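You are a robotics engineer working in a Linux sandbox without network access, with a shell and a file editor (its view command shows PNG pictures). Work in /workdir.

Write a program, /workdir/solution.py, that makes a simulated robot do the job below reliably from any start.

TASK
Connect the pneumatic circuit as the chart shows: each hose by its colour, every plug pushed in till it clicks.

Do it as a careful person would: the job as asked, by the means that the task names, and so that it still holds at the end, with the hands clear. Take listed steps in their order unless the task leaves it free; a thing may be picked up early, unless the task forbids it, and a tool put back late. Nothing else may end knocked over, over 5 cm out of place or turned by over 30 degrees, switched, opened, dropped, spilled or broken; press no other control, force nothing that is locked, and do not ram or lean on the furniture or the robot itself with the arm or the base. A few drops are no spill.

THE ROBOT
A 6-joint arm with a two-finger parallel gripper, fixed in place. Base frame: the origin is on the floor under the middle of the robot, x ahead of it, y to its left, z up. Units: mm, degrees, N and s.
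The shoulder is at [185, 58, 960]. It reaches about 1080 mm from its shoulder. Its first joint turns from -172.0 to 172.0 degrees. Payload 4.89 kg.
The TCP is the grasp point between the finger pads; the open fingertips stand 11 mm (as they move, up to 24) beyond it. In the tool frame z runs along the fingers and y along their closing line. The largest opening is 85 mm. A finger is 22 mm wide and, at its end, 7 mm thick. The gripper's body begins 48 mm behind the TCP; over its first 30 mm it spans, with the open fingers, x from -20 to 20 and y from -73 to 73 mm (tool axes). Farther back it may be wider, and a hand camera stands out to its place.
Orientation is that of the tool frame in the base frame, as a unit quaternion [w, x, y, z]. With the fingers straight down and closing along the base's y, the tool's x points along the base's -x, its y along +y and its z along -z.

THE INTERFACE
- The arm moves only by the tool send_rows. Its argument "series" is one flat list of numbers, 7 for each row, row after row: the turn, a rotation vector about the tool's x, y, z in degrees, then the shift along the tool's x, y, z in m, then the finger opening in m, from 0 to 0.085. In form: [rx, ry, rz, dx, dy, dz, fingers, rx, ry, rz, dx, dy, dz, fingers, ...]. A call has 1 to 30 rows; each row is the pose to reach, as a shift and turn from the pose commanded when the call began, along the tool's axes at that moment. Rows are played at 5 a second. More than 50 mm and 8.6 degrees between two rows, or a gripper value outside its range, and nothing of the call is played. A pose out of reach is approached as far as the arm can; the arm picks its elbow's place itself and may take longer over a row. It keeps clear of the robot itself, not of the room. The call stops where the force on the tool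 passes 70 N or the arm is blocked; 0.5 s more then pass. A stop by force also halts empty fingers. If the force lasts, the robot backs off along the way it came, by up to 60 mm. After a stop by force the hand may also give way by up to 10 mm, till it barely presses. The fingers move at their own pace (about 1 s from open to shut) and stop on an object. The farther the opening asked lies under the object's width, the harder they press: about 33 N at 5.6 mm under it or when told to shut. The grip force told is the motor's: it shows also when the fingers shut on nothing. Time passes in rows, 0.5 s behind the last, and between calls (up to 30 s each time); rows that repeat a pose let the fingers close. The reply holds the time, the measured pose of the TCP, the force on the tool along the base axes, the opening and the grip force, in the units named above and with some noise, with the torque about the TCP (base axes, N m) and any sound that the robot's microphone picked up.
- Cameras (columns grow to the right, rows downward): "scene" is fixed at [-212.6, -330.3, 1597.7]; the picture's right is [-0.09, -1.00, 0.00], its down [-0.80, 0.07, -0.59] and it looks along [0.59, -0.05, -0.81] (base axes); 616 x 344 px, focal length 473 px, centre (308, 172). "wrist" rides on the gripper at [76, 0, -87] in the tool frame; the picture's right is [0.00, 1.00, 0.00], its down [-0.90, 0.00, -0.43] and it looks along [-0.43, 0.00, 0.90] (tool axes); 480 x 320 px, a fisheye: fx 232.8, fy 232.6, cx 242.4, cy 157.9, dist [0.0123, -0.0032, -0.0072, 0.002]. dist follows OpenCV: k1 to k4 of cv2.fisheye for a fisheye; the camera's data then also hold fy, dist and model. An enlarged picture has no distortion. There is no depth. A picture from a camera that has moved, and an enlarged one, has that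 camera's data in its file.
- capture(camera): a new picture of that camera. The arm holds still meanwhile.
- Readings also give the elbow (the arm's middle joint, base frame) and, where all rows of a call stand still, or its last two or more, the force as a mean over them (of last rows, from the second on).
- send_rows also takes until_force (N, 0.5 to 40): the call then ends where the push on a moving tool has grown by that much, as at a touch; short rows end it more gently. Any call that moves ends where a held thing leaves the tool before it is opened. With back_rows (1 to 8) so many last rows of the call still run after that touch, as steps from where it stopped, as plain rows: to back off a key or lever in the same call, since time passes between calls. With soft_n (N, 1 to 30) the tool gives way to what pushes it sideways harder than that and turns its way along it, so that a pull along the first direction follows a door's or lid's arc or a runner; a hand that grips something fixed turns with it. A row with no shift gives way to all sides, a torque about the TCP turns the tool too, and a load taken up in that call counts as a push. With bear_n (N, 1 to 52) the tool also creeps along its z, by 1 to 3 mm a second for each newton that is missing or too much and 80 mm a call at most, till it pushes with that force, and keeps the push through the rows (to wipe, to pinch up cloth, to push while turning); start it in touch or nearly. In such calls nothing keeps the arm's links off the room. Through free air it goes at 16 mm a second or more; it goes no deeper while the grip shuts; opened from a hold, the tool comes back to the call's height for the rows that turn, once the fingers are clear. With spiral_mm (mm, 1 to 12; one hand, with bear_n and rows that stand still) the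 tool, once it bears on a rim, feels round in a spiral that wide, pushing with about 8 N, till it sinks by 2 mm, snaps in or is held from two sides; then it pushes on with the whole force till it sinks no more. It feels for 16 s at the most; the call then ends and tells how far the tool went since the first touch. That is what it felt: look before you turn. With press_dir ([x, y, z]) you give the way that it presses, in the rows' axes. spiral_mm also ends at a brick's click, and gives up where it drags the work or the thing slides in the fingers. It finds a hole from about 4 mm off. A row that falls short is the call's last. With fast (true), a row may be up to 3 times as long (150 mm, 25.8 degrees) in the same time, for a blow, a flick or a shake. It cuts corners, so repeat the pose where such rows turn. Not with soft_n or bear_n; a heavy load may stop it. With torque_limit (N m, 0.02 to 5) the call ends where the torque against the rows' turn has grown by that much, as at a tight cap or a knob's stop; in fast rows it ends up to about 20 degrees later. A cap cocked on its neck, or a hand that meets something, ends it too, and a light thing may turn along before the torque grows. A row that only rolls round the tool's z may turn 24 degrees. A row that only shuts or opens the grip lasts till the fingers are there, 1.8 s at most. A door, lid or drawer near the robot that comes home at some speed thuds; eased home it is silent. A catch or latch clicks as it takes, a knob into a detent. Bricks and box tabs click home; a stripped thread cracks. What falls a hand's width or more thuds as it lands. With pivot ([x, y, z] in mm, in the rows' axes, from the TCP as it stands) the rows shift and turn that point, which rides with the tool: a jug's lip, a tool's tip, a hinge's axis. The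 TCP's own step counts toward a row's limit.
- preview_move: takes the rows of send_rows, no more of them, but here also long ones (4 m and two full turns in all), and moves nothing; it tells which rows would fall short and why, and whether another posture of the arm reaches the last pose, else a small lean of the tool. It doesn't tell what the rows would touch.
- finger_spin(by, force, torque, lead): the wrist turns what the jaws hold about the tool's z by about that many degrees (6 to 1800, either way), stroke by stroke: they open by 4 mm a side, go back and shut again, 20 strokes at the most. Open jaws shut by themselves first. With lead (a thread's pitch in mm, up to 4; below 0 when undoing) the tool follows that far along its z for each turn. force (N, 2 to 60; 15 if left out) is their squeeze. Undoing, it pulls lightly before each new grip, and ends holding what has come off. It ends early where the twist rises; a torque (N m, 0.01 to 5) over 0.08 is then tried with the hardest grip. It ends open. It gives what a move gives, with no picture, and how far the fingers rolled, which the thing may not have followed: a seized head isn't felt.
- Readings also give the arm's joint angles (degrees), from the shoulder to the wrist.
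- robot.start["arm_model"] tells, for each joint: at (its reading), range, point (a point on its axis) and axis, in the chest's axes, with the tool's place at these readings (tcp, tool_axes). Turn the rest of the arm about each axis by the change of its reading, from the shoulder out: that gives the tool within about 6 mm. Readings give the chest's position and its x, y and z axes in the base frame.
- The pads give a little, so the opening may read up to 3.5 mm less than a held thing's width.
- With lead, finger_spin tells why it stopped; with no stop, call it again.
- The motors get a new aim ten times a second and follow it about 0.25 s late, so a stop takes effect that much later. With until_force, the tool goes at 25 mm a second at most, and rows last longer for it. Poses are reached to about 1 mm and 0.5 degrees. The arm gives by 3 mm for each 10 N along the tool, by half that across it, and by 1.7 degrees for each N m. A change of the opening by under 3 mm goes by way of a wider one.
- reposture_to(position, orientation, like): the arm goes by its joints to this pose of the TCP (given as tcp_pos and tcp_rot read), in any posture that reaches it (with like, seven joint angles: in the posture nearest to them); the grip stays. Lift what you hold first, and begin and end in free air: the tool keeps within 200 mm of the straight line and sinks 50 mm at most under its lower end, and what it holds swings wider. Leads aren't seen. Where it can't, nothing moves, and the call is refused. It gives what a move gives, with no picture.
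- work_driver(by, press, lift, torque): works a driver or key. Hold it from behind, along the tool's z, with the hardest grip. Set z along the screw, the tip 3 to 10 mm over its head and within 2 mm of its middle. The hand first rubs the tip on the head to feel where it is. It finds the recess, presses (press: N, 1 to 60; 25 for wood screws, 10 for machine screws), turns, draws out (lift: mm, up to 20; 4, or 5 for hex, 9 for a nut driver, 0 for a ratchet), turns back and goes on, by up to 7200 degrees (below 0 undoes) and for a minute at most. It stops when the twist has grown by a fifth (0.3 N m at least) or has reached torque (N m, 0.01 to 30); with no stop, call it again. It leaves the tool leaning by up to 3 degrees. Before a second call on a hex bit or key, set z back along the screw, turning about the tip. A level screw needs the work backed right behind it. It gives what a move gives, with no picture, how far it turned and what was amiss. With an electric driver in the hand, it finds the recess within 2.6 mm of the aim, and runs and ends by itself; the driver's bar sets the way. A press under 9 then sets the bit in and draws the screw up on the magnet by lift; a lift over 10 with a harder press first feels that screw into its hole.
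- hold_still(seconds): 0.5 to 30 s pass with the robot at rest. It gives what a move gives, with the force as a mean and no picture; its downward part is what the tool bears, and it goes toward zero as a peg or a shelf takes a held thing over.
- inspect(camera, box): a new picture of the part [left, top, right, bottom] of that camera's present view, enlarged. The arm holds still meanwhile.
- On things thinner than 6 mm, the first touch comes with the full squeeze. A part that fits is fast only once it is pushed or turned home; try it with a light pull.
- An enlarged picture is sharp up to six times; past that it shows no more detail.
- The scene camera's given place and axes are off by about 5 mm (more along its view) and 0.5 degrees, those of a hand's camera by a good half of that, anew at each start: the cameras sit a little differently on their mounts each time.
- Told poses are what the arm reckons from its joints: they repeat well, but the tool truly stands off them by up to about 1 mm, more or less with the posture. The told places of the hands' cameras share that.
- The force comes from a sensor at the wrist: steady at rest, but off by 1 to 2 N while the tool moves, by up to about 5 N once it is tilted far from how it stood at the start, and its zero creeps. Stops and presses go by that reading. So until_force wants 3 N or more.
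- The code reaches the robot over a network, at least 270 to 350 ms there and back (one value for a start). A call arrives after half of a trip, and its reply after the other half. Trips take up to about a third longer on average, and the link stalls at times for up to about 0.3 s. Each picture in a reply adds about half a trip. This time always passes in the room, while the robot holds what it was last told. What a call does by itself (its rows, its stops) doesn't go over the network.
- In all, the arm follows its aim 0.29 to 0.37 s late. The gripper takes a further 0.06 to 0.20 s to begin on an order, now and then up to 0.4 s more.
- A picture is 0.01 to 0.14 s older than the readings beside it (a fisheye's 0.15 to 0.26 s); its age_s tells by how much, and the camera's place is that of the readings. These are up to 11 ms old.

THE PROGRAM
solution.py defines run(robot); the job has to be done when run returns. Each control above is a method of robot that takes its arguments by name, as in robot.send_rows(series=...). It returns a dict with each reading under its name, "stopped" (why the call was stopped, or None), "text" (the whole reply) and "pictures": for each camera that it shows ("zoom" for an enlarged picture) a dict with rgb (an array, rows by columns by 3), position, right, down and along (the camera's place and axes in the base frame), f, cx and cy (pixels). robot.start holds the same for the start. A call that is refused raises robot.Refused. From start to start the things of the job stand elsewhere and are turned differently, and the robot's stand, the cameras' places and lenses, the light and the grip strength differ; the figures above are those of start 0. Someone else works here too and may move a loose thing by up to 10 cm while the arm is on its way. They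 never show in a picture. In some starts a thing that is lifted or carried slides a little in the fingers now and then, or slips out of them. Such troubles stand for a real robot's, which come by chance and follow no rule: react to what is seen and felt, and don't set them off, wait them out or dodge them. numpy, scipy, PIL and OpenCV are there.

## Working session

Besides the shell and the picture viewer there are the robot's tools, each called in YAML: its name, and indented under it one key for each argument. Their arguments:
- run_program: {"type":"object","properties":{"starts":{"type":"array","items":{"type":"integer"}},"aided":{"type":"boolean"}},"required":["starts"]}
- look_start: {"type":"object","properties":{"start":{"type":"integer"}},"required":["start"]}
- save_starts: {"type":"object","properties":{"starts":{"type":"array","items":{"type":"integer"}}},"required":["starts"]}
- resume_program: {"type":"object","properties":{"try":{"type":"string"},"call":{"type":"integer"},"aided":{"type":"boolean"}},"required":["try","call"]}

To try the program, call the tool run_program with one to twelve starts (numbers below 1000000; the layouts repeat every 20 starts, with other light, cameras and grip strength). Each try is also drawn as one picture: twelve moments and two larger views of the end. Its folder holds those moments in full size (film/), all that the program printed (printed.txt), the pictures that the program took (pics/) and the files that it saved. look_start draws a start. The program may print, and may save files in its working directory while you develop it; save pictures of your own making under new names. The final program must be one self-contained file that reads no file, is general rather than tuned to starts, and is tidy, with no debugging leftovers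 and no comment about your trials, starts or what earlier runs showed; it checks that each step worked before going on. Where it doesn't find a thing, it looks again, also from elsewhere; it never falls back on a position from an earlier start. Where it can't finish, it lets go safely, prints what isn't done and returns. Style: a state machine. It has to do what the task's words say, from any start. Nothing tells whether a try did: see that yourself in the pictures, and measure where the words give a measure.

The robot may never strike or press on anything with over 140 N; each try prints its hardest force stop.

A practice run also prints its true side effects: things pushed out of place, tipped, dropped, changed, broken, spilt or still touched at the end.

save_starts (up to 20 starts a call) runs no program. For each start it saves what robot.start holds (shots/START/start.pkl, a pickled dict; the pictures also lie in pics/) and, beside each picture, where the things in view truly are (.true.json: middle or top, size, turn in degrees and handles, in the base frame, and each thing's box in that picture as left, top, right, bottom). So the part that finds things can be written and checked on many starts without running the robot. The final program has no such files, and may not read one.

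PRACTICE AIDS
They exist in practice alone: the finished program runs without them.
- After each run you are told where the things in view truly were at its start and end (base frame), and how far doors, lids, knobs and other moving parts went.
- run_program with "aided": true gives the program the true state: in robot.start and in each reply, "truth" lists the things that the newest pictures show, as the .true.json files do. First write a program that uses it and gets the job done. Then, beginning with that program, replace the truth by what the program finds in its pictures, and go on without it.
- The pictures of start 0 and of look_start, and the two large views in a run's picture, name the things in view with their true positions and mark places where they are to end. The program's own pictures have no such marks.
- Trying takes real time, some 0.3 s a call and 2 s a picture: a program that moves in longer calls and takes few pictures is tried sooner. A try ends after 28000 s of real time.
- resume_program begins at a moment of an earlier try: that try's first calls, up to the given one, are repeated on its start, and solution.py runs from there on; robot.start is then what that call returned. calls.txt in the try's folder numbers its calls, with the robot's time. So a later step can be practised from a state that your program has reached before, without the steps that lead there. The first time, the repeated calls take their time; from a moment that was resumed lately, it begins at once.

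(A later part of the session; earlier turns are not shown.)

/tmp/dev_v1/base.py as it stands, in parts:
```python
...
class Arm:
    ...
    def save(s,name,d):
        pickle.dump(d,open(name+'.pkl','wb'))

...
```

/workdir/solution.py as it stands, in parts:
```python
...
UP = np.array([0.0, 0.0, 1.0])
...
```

View /tmp/m.png

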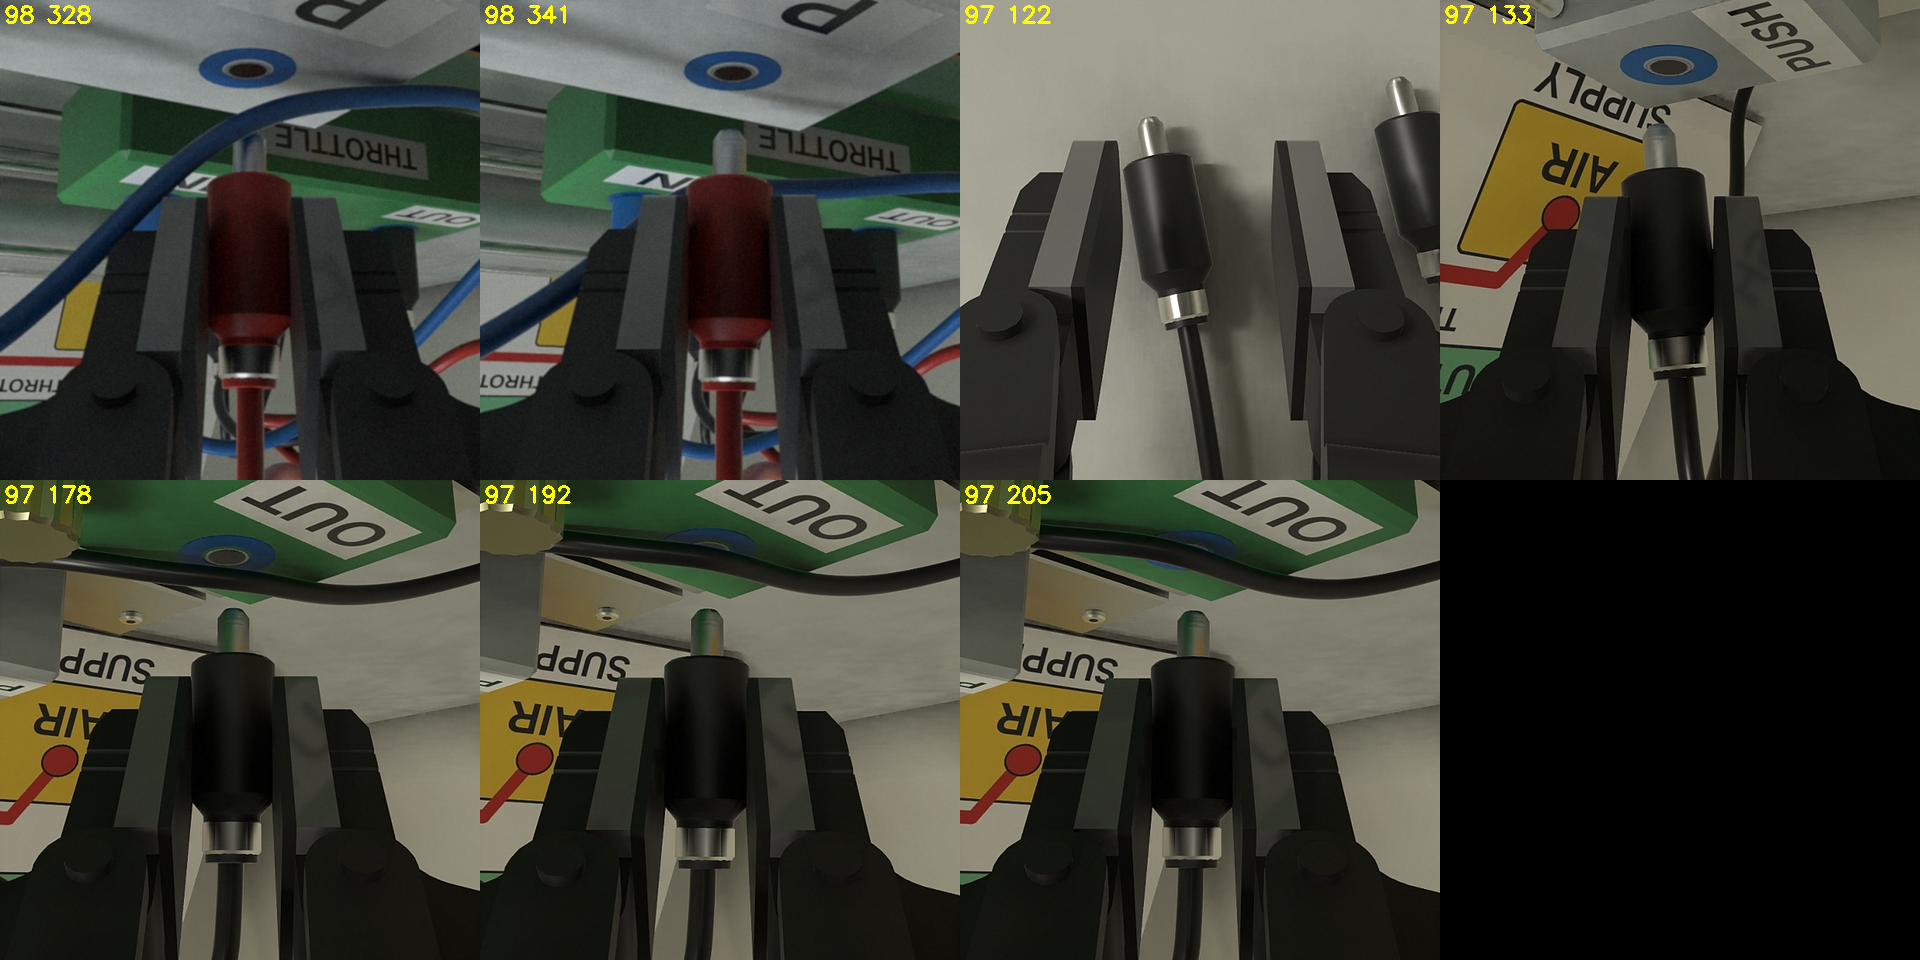

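```bash
cd /workdir; cp dev/final_v3.py solution.py; cat >> solution.py <<'E'


def run(robot):
    def show(d):
        print(d["tcp_pos"], d.get("mean force", d["wrist_force"]), d["opening"], d["grip_force"], d.get("heard"))
    d = robot.start
    show(d)
    w, x, y, z = d["tcp_rot"]
    axes = Rotation.from_quat([x, y, z, w]).as_matrix()
    for k in range(6):
        rows = [[0, 0, 0, *(-s * UP @ axes / 1000), 0] for s in (1.25, 2.5, 2.5, 2.5)]
        d = robot.send_rows(series=np.ravel(rows).tolist())
        show(d)
        e = robot.inspect(camera="wrist", box=[180, 130, 300, 250])
        print("   ", [(t["centre"], t["tilt"]) for t in e["truth"] if t["name"] == "blue hose plug" and t["centre"][0] < 350])
        if d.get("heard"):
            break
E
```

```text
(no output)
```

resume_program:
  try: "039_start98"
  call: 281
  aided: true

```text
start 98: the program ran to its end; ended at 585 s after 8 calls; force stops 0; side effects: pn blue hose a is still touched; picture: runs/041_start98/film.png
truly, at the start (base frame, mm): red hose middle [203.0, -733.0, 743.0]; red hose plug middle [165.0, -633.0, 747.0], turned -145.0 degrees; red hose plug middle [122.0, -662.0, 747.0], turned -145.0 degrees; blue hose middle [732.0, -205.0, 743.0]; blue hose plug middle [643.0, -145.0, 747.0], turned -110.0 degrees; blue hose plug middle [625.0, -194.0, 747.0], turned -110.0 degrees; black hose middle [241.0, -618.0, 743.0]; black hose plug middle [179.0, -531.0, 747.0], turned -131.0 degrees; black hose plug middle [145.0, -570.0, 747.0], turned -131.0 degrees; orange hose middle [583.0, -283.0, 743.0]; orange hose plug middle [523.0, -194.0, 747.0], turned -132.0 degrees; orange hose plug middle [489.0, -232.0, 747.0], turned -132.0 degrees; yellow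 cloth middle [-41.0, -797.0, 757.0], its own corners [[83.0, -781.0, 745.0], [-37.0, -661.0, 745.0], [-162.0, -799.0, 745.0], [-25.0, -916.0, 745.0]], 45% lying open
truly, at the end (base frame, mm): red hose middle [203.0, -733.0, 743.0]; red hose plug middle [165.0, -633.0, 747.0], turned -145.0 degrees; red hose plug middle [122.0, -662.0, 747.0], turned -145.0 degrees; blue hose middle [391.0, -373.0, 833.0]; blue hose plug middle [310.0, -424.0, 806.0], turned -133.0 degrees; blue hose plug middle [431.0, -433.0, 805.0], turned -42.0 degrees; black hose middle [567.0, -431.0, 824.0]; black hose plug middle [550.0, -448.0, 815.0], turned -49.0 degrees; black hose plug middle [490.0, -374.0, 805.0], turned -106.0 degrees; orange hose middle [338.0, -562.0, 818.0]; orange hose plug middle [420.0, -579.0, 815.0], turned -163.0 degrees; orange hose plug middle [273.0, -464.0, 805.0], turned -77.0 degrees; circuit chart middle [656.0, -696.0, 873.0], turned -134.0 degrees
[293.3, -414.8, 827.8] [-2.37, 1.35, 8.29] 13.7 26.4 None
[293.5, -414.6, 826.9] [-2.21, 1.97, 12.54] 13.7 26.1 None
    [([309.0, -424.0, 810.0], 9)]
[293.3, -414.5, 825.7] [-1.81, 2.66, 16.83] 13.7 25.8 None
    [([309.0, -424.0, 809.0], 9)]
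[293.3, -414.8, 822.7] [-1.1, 1.36, 15.12] 13.7 25.5 None
    [([309.0, -424.0, 807.0], 9)]
[293.8, -414.8, 821.5] [-0.59, 2.1, 18.74] 13.7 25.8 snap
    [([310.0, -424.0, 806.0], 8)]
```

```bash
cd /workdir; cp dev/final_v3.py solution.py
```

```text
(no output)
```

```bash
cd /workdir; cmp solution.py runs/039_start90/solution.py && echo "identical to the file of the last unaided batch"
```

```text
identical to the file of the last unaided batch
```

run_program:
  starts: [100,101,102,103,104,105,106,107,108,109]

```text
start 100: the program ran to its end; ended at 807 s after 372 calls; force stops 0; side effects: none; picture: runs/042_start100/film.png
truly, at the start (base frame, mm): red hose middle [262.0, -723.0, 743.0]; red hose plug middle [202.0, -634.0, 747.0], turned -132.0 degrees; red hose plug middle [167.0, -673.0, 747.0], turned -132.0 degrees; blue hose middle [695.0, -125.0, 743.0]; blue hose plug middle [641.0, -32.0, 747.0], turned -136.0 degrees; blue hose plug middle [603.0, -68.0, 747.0], turned -136.0 degrees; black hose middle [259.0, -554.0, 743.0]; black hose plug middle [175.0, -482.0, 747.0], turned -106.0 degrees; black hose plug middle [160.0, -532.0, 747.0], turned -106.0 degrees; orange hose middle [661.0, -318.0, 743.0]; orange hose plug middle [625.0, -221.0, 747.0], turned -154.0 degrees; orange hose plug middle [578.0, -244.0, 747.0], turned -154.0 degrees; circuit chart middle [704.0, -529.0, 873.0], turned -136.0 degrees
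truly, at the end (base frame, mm): red hose middle [467.0, -342.0, 839.0]; red hose plug middle [385.0, -351.0, 806.0], turned -134.0 degrees; red hose plug middle [471.0, -266.0, 805.0], turned -105.0 degrees; blue hose middle [431.0, -347.0, 824.0]; blue hose plug middle [466.0, -398.0, 805.0], turned 34.0 degrees; blue hose plug middle [347.0, -390.0, 805.0], turned 166.0 degrees; black hose middle [603.0, -369.0, 812.0]; black hose plug middle [585.0, -413.0, 815.0], turned -74.0 degrees; black hose plug middle [525.0, -339.0, 805.0], turned 24.0 degrees; orange hose middle [390.0, -513.0, 810.0]; orange hose plug middle [308.0, -429.0, 805.0], turned 168.0 degrees; orange hose plug middle [455.0, -543.0, 815.0], turned 148.0 degrees
All eight plugs have clicked in.

start 101: the program ran to its end; ended at 880 s after 433 calls; force stops 0; side effects: none; picture: runs/042_start101/film.png
truly, at the start (base frame, mm): red hose middle [246.0, -648.0, 743.0]; red hose plug middle [162.0, -580.0, 747.0], turned -115.0 degrees; red hose plug middle [141.0, -628.0, 747.0], turned -119.0 degrees; blue hose middle [828.0, -147.0, 743.0]; blue hose plug middle [748.0, -76.0, 747.0], turned -118.0 degrees; blue hose plug middle [724.0, -122.0, 747.0], turned -118.0 degrees; black hose middle [312.0, -665.0, 744.0]; black hose plug middle [314.0, -555.0, 747.0], turned -170.0 degrees; black hose plug middle [265.0, -571.0, 747.0], turned -164.0 degrees; orange hose middle [727.0, -279.0, 743.0]; orange hose plug middle [669.0, -188.0, 747.0], turned -134.0 degrees; orange hose plug middle [633.0, -226.0, 747.0], turned -134.0 degrees
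truly, at the end (base frame, mm): red hose middle [550.0, -318.0, 840.0]; red hose plug middle [458.0, -351.0, 806.0], turned -148.0 degrees; red hose plug middle [541.0, -266.0, 805.0], turned -138.0 degrees; blue hose middle [513.0, -348.0, 838.0]; blue hose plug middle [537.0, -398.0, 805.0], turned 45.0 degrees; blue hose plug middle [418.0, -389.0, 805.0], turned 179.0 degrees; black hose middle [634.0, -430.0, 831.0]; black hose plug middle [596.0, -339.0, 805.0], turned -146.0 degrees; black hose plug middle [656.0, -413.0, 815.0], turned 103.0 degrees; orange hose middle [463.0, -510.0, 811.0]; orange hose plug middle [379.0, -428.0, 805.0], turned 167.0 degrees; orange hose plug middle [527.0, -543.0, 816.0], turned 177.0 degrees
Setback: a move ended early (stopped in row 14: the held thing left the tool; the commanded pose is now the measured one)
All eight plugs have clicked in.

start 102: the program ran to its end; ended at 817 s after 382 calls; force stops 0; side effects: none; picture: runs/042_start102/film.png
truly, at the start (base frame, mm): red hose middle [274.0, -712.0, 744.0]; red hose plug middle [209.0, -626.0, 747.0], turned -129.0 degrees; red hose plug middle [177.0, -667.0, 747.0], turned -127.0 degrees; blue hose middle [785.0, -271.0, 743.0]; blue hose plug middle [727.0, -180.0, 747.0], turned -133.0 degrees; blue hose plug middle [691.0, -218.0, 747.0], turned -133.0 degrees; black hose middle [340.0, -698.0, 744.0]; black hose plug middle [309.0, -589.0, 747.0], turned -152.0 degrees; black hose plug middle [266.0, -628.0, 747.0], turned -152.0 degrees; orange hose middle [603.0, -252.0, 743.0]; orange hose plug middle [563.0, -152.0, 747.0], turned -144.0 degrees; orange hose plug middle [521.0, -182.0, 747.0], turned -144.0 degrees
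truly, at the end (base frame, mm): red hose middle [509.0, -373.0, 845.0]; red hose plug middle [422.0, -386.0, 805.0], turned 127.0 degrees; red hose plug middle [506.0, -301.0, 805.0], turned 104.0 degrees; blue hose middle [483.0, -453.0, 826.0]; blue hose plug middle [383.0, -425.0, 805.0], turned -176.0 degrees; blue hose plug middle [501.0, -432.0, 806.0], turned -140.0 degrees; black hose middle [606.0, -459.0, 827.0]; black hose plug middle [560.0, -374.0, 805.0], turned -91.0 degrees; black hose plug middle [621.0, -448.0, 815.0], turned 80.0 degrees; orange hose middle [411.0, -560.0, 816.0]; orange hose plug middle [491.0, -578.0, 815.0], turned -163.0 degrees; orange hose plug middle [344.0, -464.0, 805.0], turned -66.0 degrees
All eight plugs have clicked in.

start 103: the program ran to its end; ended at 760 s after 361 calls; force stops 0; side effects: none; picture: runs/042_start103/film.png
truly, at the start (base frame, mm): red hose middle [343.0, -612.0, 743.0]; red hose plug middle [262.0, -541.0, 747.0], turned -117.0 degrees; red hose plug middle [238.0, -587.0, 747.0], turned -118.0 degrees; blue hose middle [850.0, -106.0, 743.0]; blue hose plug middle [798.0, -12.0, 747.0], turned -137.0 degrees; blue hose plug middle [760.0, -48.0, 747.0], turned -137.0 degrees; black hose middle [360.0, -503.0, 743.0]; black hose plug middle [335.0, -399.0, 747.0], turned -152.0 degrees; black hose plug middle [289.0, -423.0, 747.0], turned -152.0 degrees; orange hose middle [824.0, -188.0, 743.0]; orange hose plug middle [732.0, -132.0, 747.0], turned -107.0 degrees; orange hose plug middle [717.0, -182.0, 747.0], turned -107.0 degrees
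truly, at the end (base frame, mm): red hose middle [625.0, -260.0, 842.0]; red hose plug middle [612.0, -195.0, 805.0], turned -122.0 degrees; red hose plug middle [527.0, -280.0, 805.0], turned -22.0 degrees; blue hose middle [586.0, -282.0, 831.0]; blue hose plug middle [607.0, -326.0, 806.0], turned 50.0 degrees; blue hose plug middle [488.0, -319.0, 805.0], turned -165.0 degrees; black hose middle [745.0, -282.0, 825.0]; black hose plug middle [666.0, -268.0, 805.0], turned -141.0 degrees; black hose plug middle [727.0, -342.0, 815.0], turned -62.0 degrees; orange hose middle [528.0, -444.0, 812.0]; orange hose plug middle [597.0, -472.0, 815.0], turned -151.0 degrees; orange hose plug middle [450.0, -358.0, 805.0], turned -15.0 degrees
All eight plugs have clicked in.

start 104: the program ran to its end; ended at 807 s after 381 calls; force stops 0; side effects: none; picture: runs/042_start104/film.png
truly, at the start (base frame, mm): red hose middle [252.0, -714.0, 743.0]; red hose plug middle [170.0, -645.0, 747.0], turned -116.0 degrees; red hose plug middle [147.0, -692.0, 747.0], turned -116.0 degrees; blue hose middle [770.0, -216.0, 743.0]; blue hose plug middle [736.0, -114.0, 747.0], turned -148.0 degrees; blue hose plug middle [692.0, -142.0, 747.0], turned -148.0 degrees; black hose middle [290.0, -599.0, 743.0]; black hose plug middle [237.0, -505.0, 747.0], turned -137.0 degrees; black hose plug middle [200.0, -541.0, 747.0], turned -137.0 degrees; orange hose middle [750.0, -325.0, 743.0]; orange hose plug middle [666.0, -257.0, 747.0], turned -115.0 degrees; orange hose plug middle [644.0, -303.0, 747.0], turned -115.0 degrees
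truly, at the end (base frame, mm): red hose middle [505.0, -378.0, 842.0]; red hose plug middle [422.0, -386.0, 805.0], turned -123.0 degrees; red hose plug middle [507.0, -301.0, 805.0], turned -95.0 degrees; blue hose middle [479.0, -389.0, 847.0]; blue hose plug middle [501.0, -434.0, 805.0], turned 36.0 degrees; blue hose plug middle [383.0, -425.0, 805.0], turned -178.0 degrees; black hose middle [645.0, -397.0, 817.0]; black hose plug middle [561.0, -374.0, 806.0], turned -151.0 degrees; black hose plug middle [621.0, -448.0, 815.0], turned -76.0 degrees; orange hose middle [407.0, -568.0, 826.0]; orange hose plug middle [491.0, -579.0, 815.0], turned -145.0 degrees; orange hose plug middle [344.0, -464.0, 805.0], turned -131.0 degrees
Setback: a move ended early (stopped in row 11: the held thing left the tool; the commanded pose is now the measured one)
All eight plugs have clicked in.

start 105: the program ran to its end; ended at 807 s after 374 calls; force stops 0; side effects: none; picture: runs/042_start105/film.png
truly, at the start (base frame, mm): red hose middle [370.0, -591.0, 743.0]; red hose plug middle [305.0, -505.0, 747.0], turned -129.0 degrees; red hose plug middle [272.0, -546.0, 747.0], turned -129.0 degrees; blue hose middle [821.0, -160.0, 743.0]; blue hose plug middle [748.0, -81.0, 747.0], turned -123.0 degrees; blue hose plug middle [719.0, -125.0, 747.0], turned -123.0 degrees; black hose middle [394.0, -468.0, 743.0]; black hose plug middle [314.0, -390.0, 747.0], turned -106.0 degrees; black hose plug middle [300.0, -440.0, 747.0], turned -106.0 degrees; orange hose middle [675.0, -100.0, 743.0]; orange hose plug middle [623.0, -12.0, 747.0], turned -145.0 degrees; orange hose plug middle [580.0, -42.0, 747.0], turned -145.0 degrees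; circuit chart middle [710.0, -551.0, 873.0], turned -133.0 degrees
truly, at the end (base frame, mm): red hose middle [584.0, -224.0, 849.0]; red hose plug middle [492.0, -245.0, 805.0], turned -154.0 degrees; red hose plug middle [577.0, -160.0, 805.0], turned -134.0 degrees; blue hose middle [549.0, -320.0, 825.0]; blue hose plug middle [453.0, -284.0, 805.0], turned 175.0 degrees; blue hose plug middle [572.0, -292.0, 805.0], turned -153.0 degrees; black hose middle [710.0, -296.0, 830.0]; black hose plug middle [691.0, -307.0, 815.0], turned -57.0 degrees; black hose plug middle [632.0, -233.0, 805.0], turned -91.0 degrees; orange hose middle [497.0, -407.0, 810.0]; orange hose plug middle [414.0, -323.0, 805.0], turned -178.0 degrees; orange hose plug middle [561.0, -437.0, 815.0], turned 141.0 degrees
All eight plugs have clicked in.

start 106: the program ran to its end; ended at 869 s after 385 calls; force stops 0; side effects: none; picture: runs/042_start106/film.png
truly, at the start (base frame, mm): red hose middle [189.0, -637.0, 760.0]; red hose plug middle [84.0, -620.0, 747.0], turned 74.0 degrees; red hose plug middle [96.0, -671.0, 747.0], turned 107.0 degrees; blue hose middle [679.0, -158.0, 743.0]; blue hose plug middle [635.0, -60.0, 747.0], turned -142.0 degrees; blue hose plug middle [594.0, -91.0, 747.0], turned -142.0 degrees; black hose middle [208.0, -612.0, 765.0]; black hose plug middle [217.0, -504.0, 748.0], turned -39.0 degrees; black hose plug middle [179.0, -520.0, 747.0], turned -168.0 degrees; orange hose middle [640.0, -306.0, 743.0]; orange hose plug middle [599.0, -216.0, 747.0], turned -156.0 degrees; orange hose plug middle [552.0, -237.0, 747.0], turned -156.0 degrees
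truly, at the end (base frame, mm): red hose middle [465.0, -335.0, 829.0]; red hose plug middle [386.0, -351.0, 805.0], turned -74.0 degrees; red hose plug middle [471.0, -266.0, 805.0], turned -58.0 degrees; blue hose middle [444.0, -423.0, 825.0]; blue hose plug middle [347.0, -390.0, 805.0], turned 162.0 degrees; blue hose plug middle [466.0, -398.0, 805.0], turned -134.0 degrees; black hose middle [565.0, -430.0, 832.0]; black hose plug middle [525.0, -339.0, 805.0], turned -138.0 degrees; black hose plug middle [585.0, -414.0, 816.0], turned 101.0 degrees; orange hose middle [388.0, -515.0, 809.0]; orange hose plug middle [308.0, -429.0, 805.0], turned 166.0 degrees; orange hose plug middle [456.0, -543.0, 816.0], turned 131.0 degrees
Setback: the blue plug has turned in the fingers
All eight plugs have clicked in.

start 107: the program ran to its end; ended at 769 s after 370 calls; force stops 0; side effects: none; picture: runs/042_start107/film.png
truly, at the start (base frame, mm): red hose middle [323.0, -774.0, 743.0]; red hose plug middle [259.0, -687.0, 747.0], turned -130.0 degrees; red hose plug middle [226.0, -727.0, 747.0], turned -130.0 degrees; blue hose middle [720.0, -198.0, 743.0]; blue hose plug middle [696.0, -93.0, 747.0], turned -153.0 degrees; blue hose plug middle [650.0, -117.0, 747.0], turned -153.0 degrees; black hose middle [315.0, -677.0, 743.0]; black hose plug middle [303.0, -577.0, 747.0], turned -171.0 degrees; black hose plug middle [252.0, -585.0, 747.0], turned -171.0 degrees; orange hose middle [705.0, -354.0, 743.0]; orange hose plug middle [688.0, -256.0, 747.0], turned -169.0 degrees; orange hose plug middle [637.0, -265.0, 747.0], turned -169.0 degrees
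truly, at the end (base frame, mm): red hose middle [544.0, -412.0, 847.0]; red hose plug middle [542.0, -337.0, 805.0], turned -92.0 degrees; red hose plug middle [457.0, -421.0, 805.0], turned -29.0 degrees; blue hose middle [521.0, -486.0, 827.0]; blue hose plug middle [418.0, -460.0, 805.0], turned -180.0 degrees; blue hose plug middle [537.0, -468.0, 806.0], turned -141.0 degrees; black hose middle [667.0, -468.0, 812.0]; black hose plug middle [596.0, -409.0, 805.0], turned -136.0 degrees; black hose plug middle [656.0, -484.0, 815.0], turned 45.0 degrees; orange hose middle [487.0, -571.0, 833.0]; orange hose plug middle [527.0, -614.0, 816.0], turned -34.0 degrees; orange hose plug middle [379.0, -499.0, 805.0], turned 179.0 degrees
All eight plugs have clicked in.

start 108: the program ran to its end; ended at 767 s after 375 calls; force stops 0; side effects: none; picture: runs/042_start108/film.png
truly, at the start (base frame, mm): red hose middle [288.0, -572.0, 743.0]; red hose plug middle [247.0, -473.0, 747.0], turned -143.0 degrees; red hose plug middle [205.0, -504.0, 747.0], turned -143.0 degrees; blue hose middle [806.0, -79.0, 743.0]; blue hose plug middle [742.0, 8.0, 747.0], turned -130.0 degrees; blue hose plug middle [709.0, -32.0, 747.0], turned -130.0 degrees; black hose middle [390.0, -522.0, 743.0]; black hose plug middle [348.0, -423.0, 747.0], turned -143.0 degrees; black hose plug middle [307.0, -454.0, 747.0], turned -143.0 degrees; orange hose middle [782.0, -150.0, 743.0]; orange hose plug middle [696.0, -86.0, 747.0], turned -113.0 degrees; orange hose plug middle [676.0, -134.0, 747.0], turned -113.0 degrees
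truly, at the end (base frame, mm): red hose middle [517.0, -229.0, 862.0]; red hose plug middle [612.0, -195.0, 805.0], turned -119.0 degrees; red hose plug middle [528.0, -280.0, 805.0], turned 2.0 degrees; blue hose middle [587.0, -282.0, 822.0]; blue hose plug middle [489.0, -319.0, 806.0], turned -90.0 degrees; blue hose plug middle [607.0, -327.0, 805.0], turned -105.0 degrees; black hose middle [710.0, -355.0, 827.0]; black hose plug middle [667.0, -268.0, 805.0], turned -124.0 degrees; black hose plug middle [727.0, -343.0, 815.0], turned 105.0 degrees; orange hose middle [514.0, -460.0, 825.0]; orange hose plug middle [596.0, -472.0, 815.0], turned -149.0 degrees; orange hose plug middle [450.0, -358.0, 805.0], turned -115.0 degrees
All eight plugs have clicked in.

start 109: the program ran to its end; ended at 758 s after 381 calls; force stops 0; side effects: none; picture: runs/042_start109/film.png
truly, at the start (base frame, mm): red hose middle [289.0, -595.0, 743.0]; red hose plug middle [193.0, -548.0, 747.0], turned -102.0 degrees; red hose plug middle [182.0, -598.0, 747.0], turned -102.0 degrees; blue hose middle [868.0, -150.0, 743.0]; blue hose plug middle [796.0, -69.0, 747.0], turned -125.0 degrees; blue hose plug middle [767.0, -112.0, 747.0], turned -125.0 degrees; black hose middle [404.0, -571.0, 743.0]; black hose plug middle [329.0, -494.0, 747.0], turned -121.0 degrees; black hose plug middle [302.0, -538.0, 747.0], turned -122.0 degrees; orange hose middle [693.0, -154.0, 743.0]; orange hose plug middle [655.0, -54.0, 747.0], turned -145.0 degrees; orange hose plug middle [612.0, -84.0, 747.0], turned -145.0 degrees; yellow cloth middle [100.0, -727.0, 757.0], its own corners [[224.0, -710.0, 745.0], [105.0, -590.0, 745.0], [-21.0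, -728.0, 745.0], [117.0, -846.0, 745.0]], 45% lying open; grey wash tub middle [165.0, -787.0, 762.0], turned -135.0 degrees; blue cloth middle [230.0, -847.0, 757.0], its own corners [[356.0, -843.0, 745.0], [205.0, -756.0, 745.0], [103.0, -858.0, 745.0], [209.0, -967.0, 745.0]], 44% lying open; lens cleaner bottle middle [-63.0, -793.0, 784.0], turned -135.0 degrees
truly, at the end (base frame, mm): red hose middle [587.0, -305.0, 842.0]; red hose plug middle [577.0, -230.0, 805.0], turned -137.0 degrees; red hose plug middle [492.0, -315.0, 805.0], turned -10.0 degrees; blue hose middle [550.0, -320.0, 818.0]; blue hose plug middle [572.0, -362.0, 806.0], turned 45.0 degrees; blue hose plug middle [452.0, -354.0, 806.0], turned -179.0 degrees; black hose middle [690.0, -367.0, 824.0]; black hose plug middle [631.0, -303.0, 806.0], turned -103.0 degrees; black hose plug middle [692.0, -377.0, 816.0], turned 71.0 degrees; orange hose middle [477.0, -488.0, 822.0]; orange hose plug middle [415.0, -393.0, 805.0], turned 150.0 degrees; orange hose plug middle [561.0, -507.0, 816.0], turned -166.0 degrees
All eight plugs have clicked in.
```

```bash
cd /workdir; python3 - <<'E'
from PIL import Image, ImageDraw
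import glob
W=400;H=400
im=Image.new('RGB',(W*5,H*2))
for k,s in enumerate(range(100,110)):
    f=sorted(glob.glob(f'runs/042_start{s}/pics/*_zoom.png'))[-1]
    i=Image.open(f).convert('RGB'); i.thumbnail((W,H)); ImageDraw.Draw(i).text((3,3),str(s),fill=(255,0,255)); im.paste(i,(k%5*W,k//5*H))
im.save('/tmp/ends2.png')
E
cmp solution.py runs/042_start109/solution.py && cmp solution.py dev/final_v3.py && echo "final file = tried file"
```

```text
final file = tried file
```

View /tmp/ends2.png

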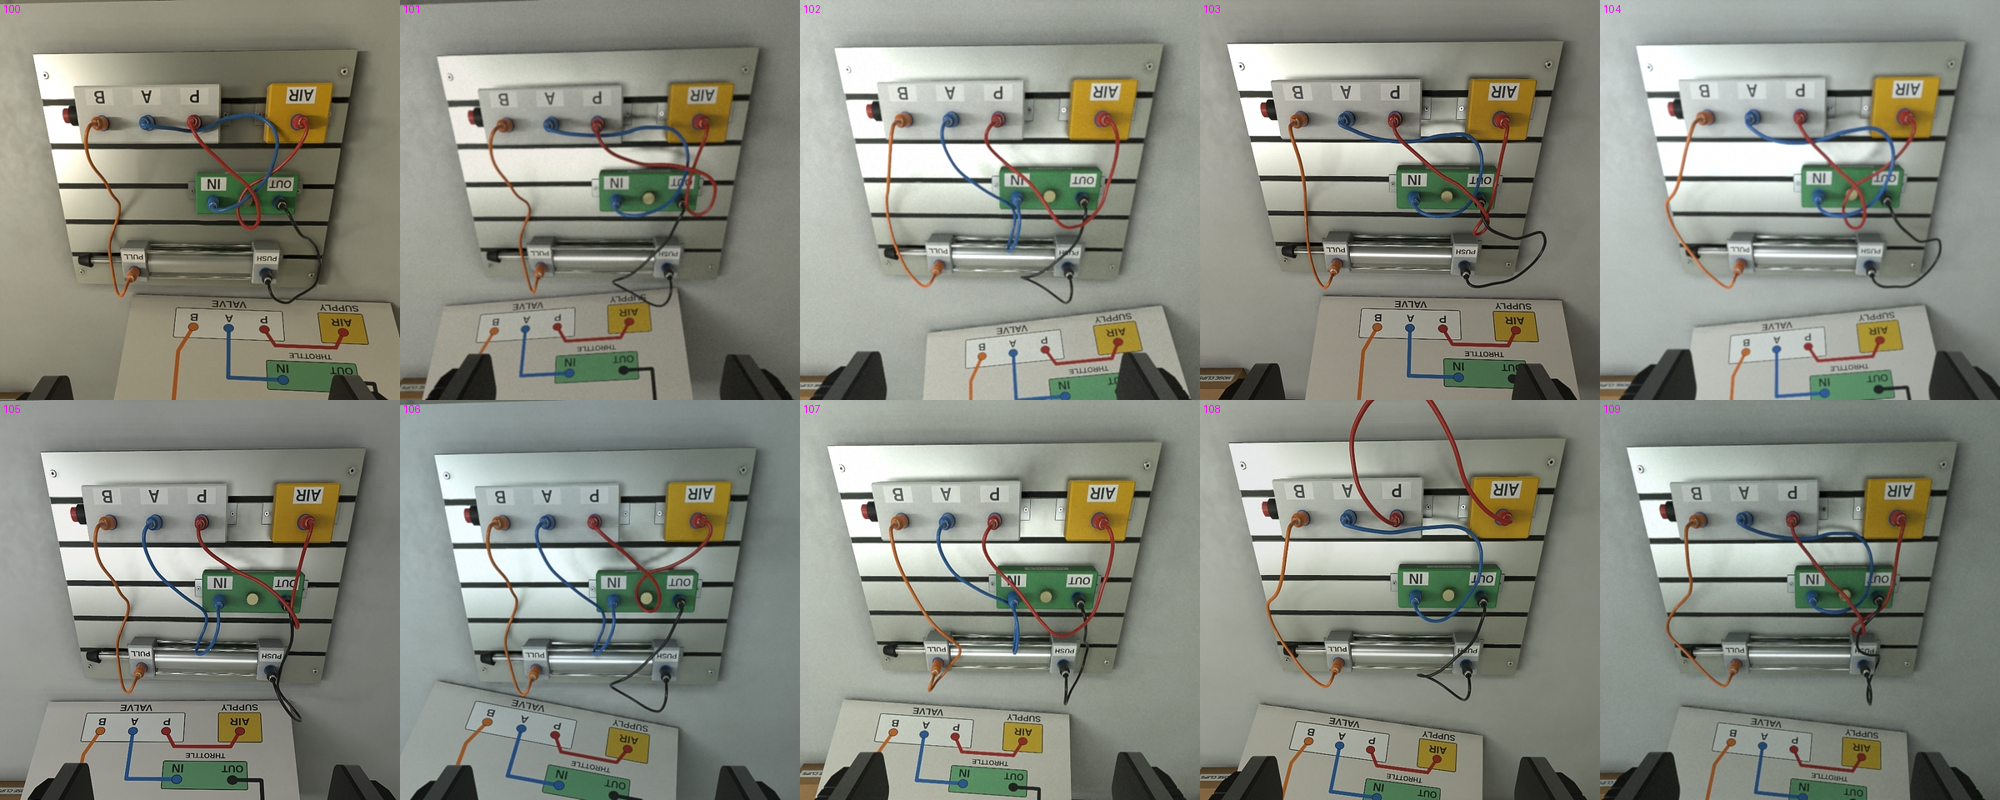

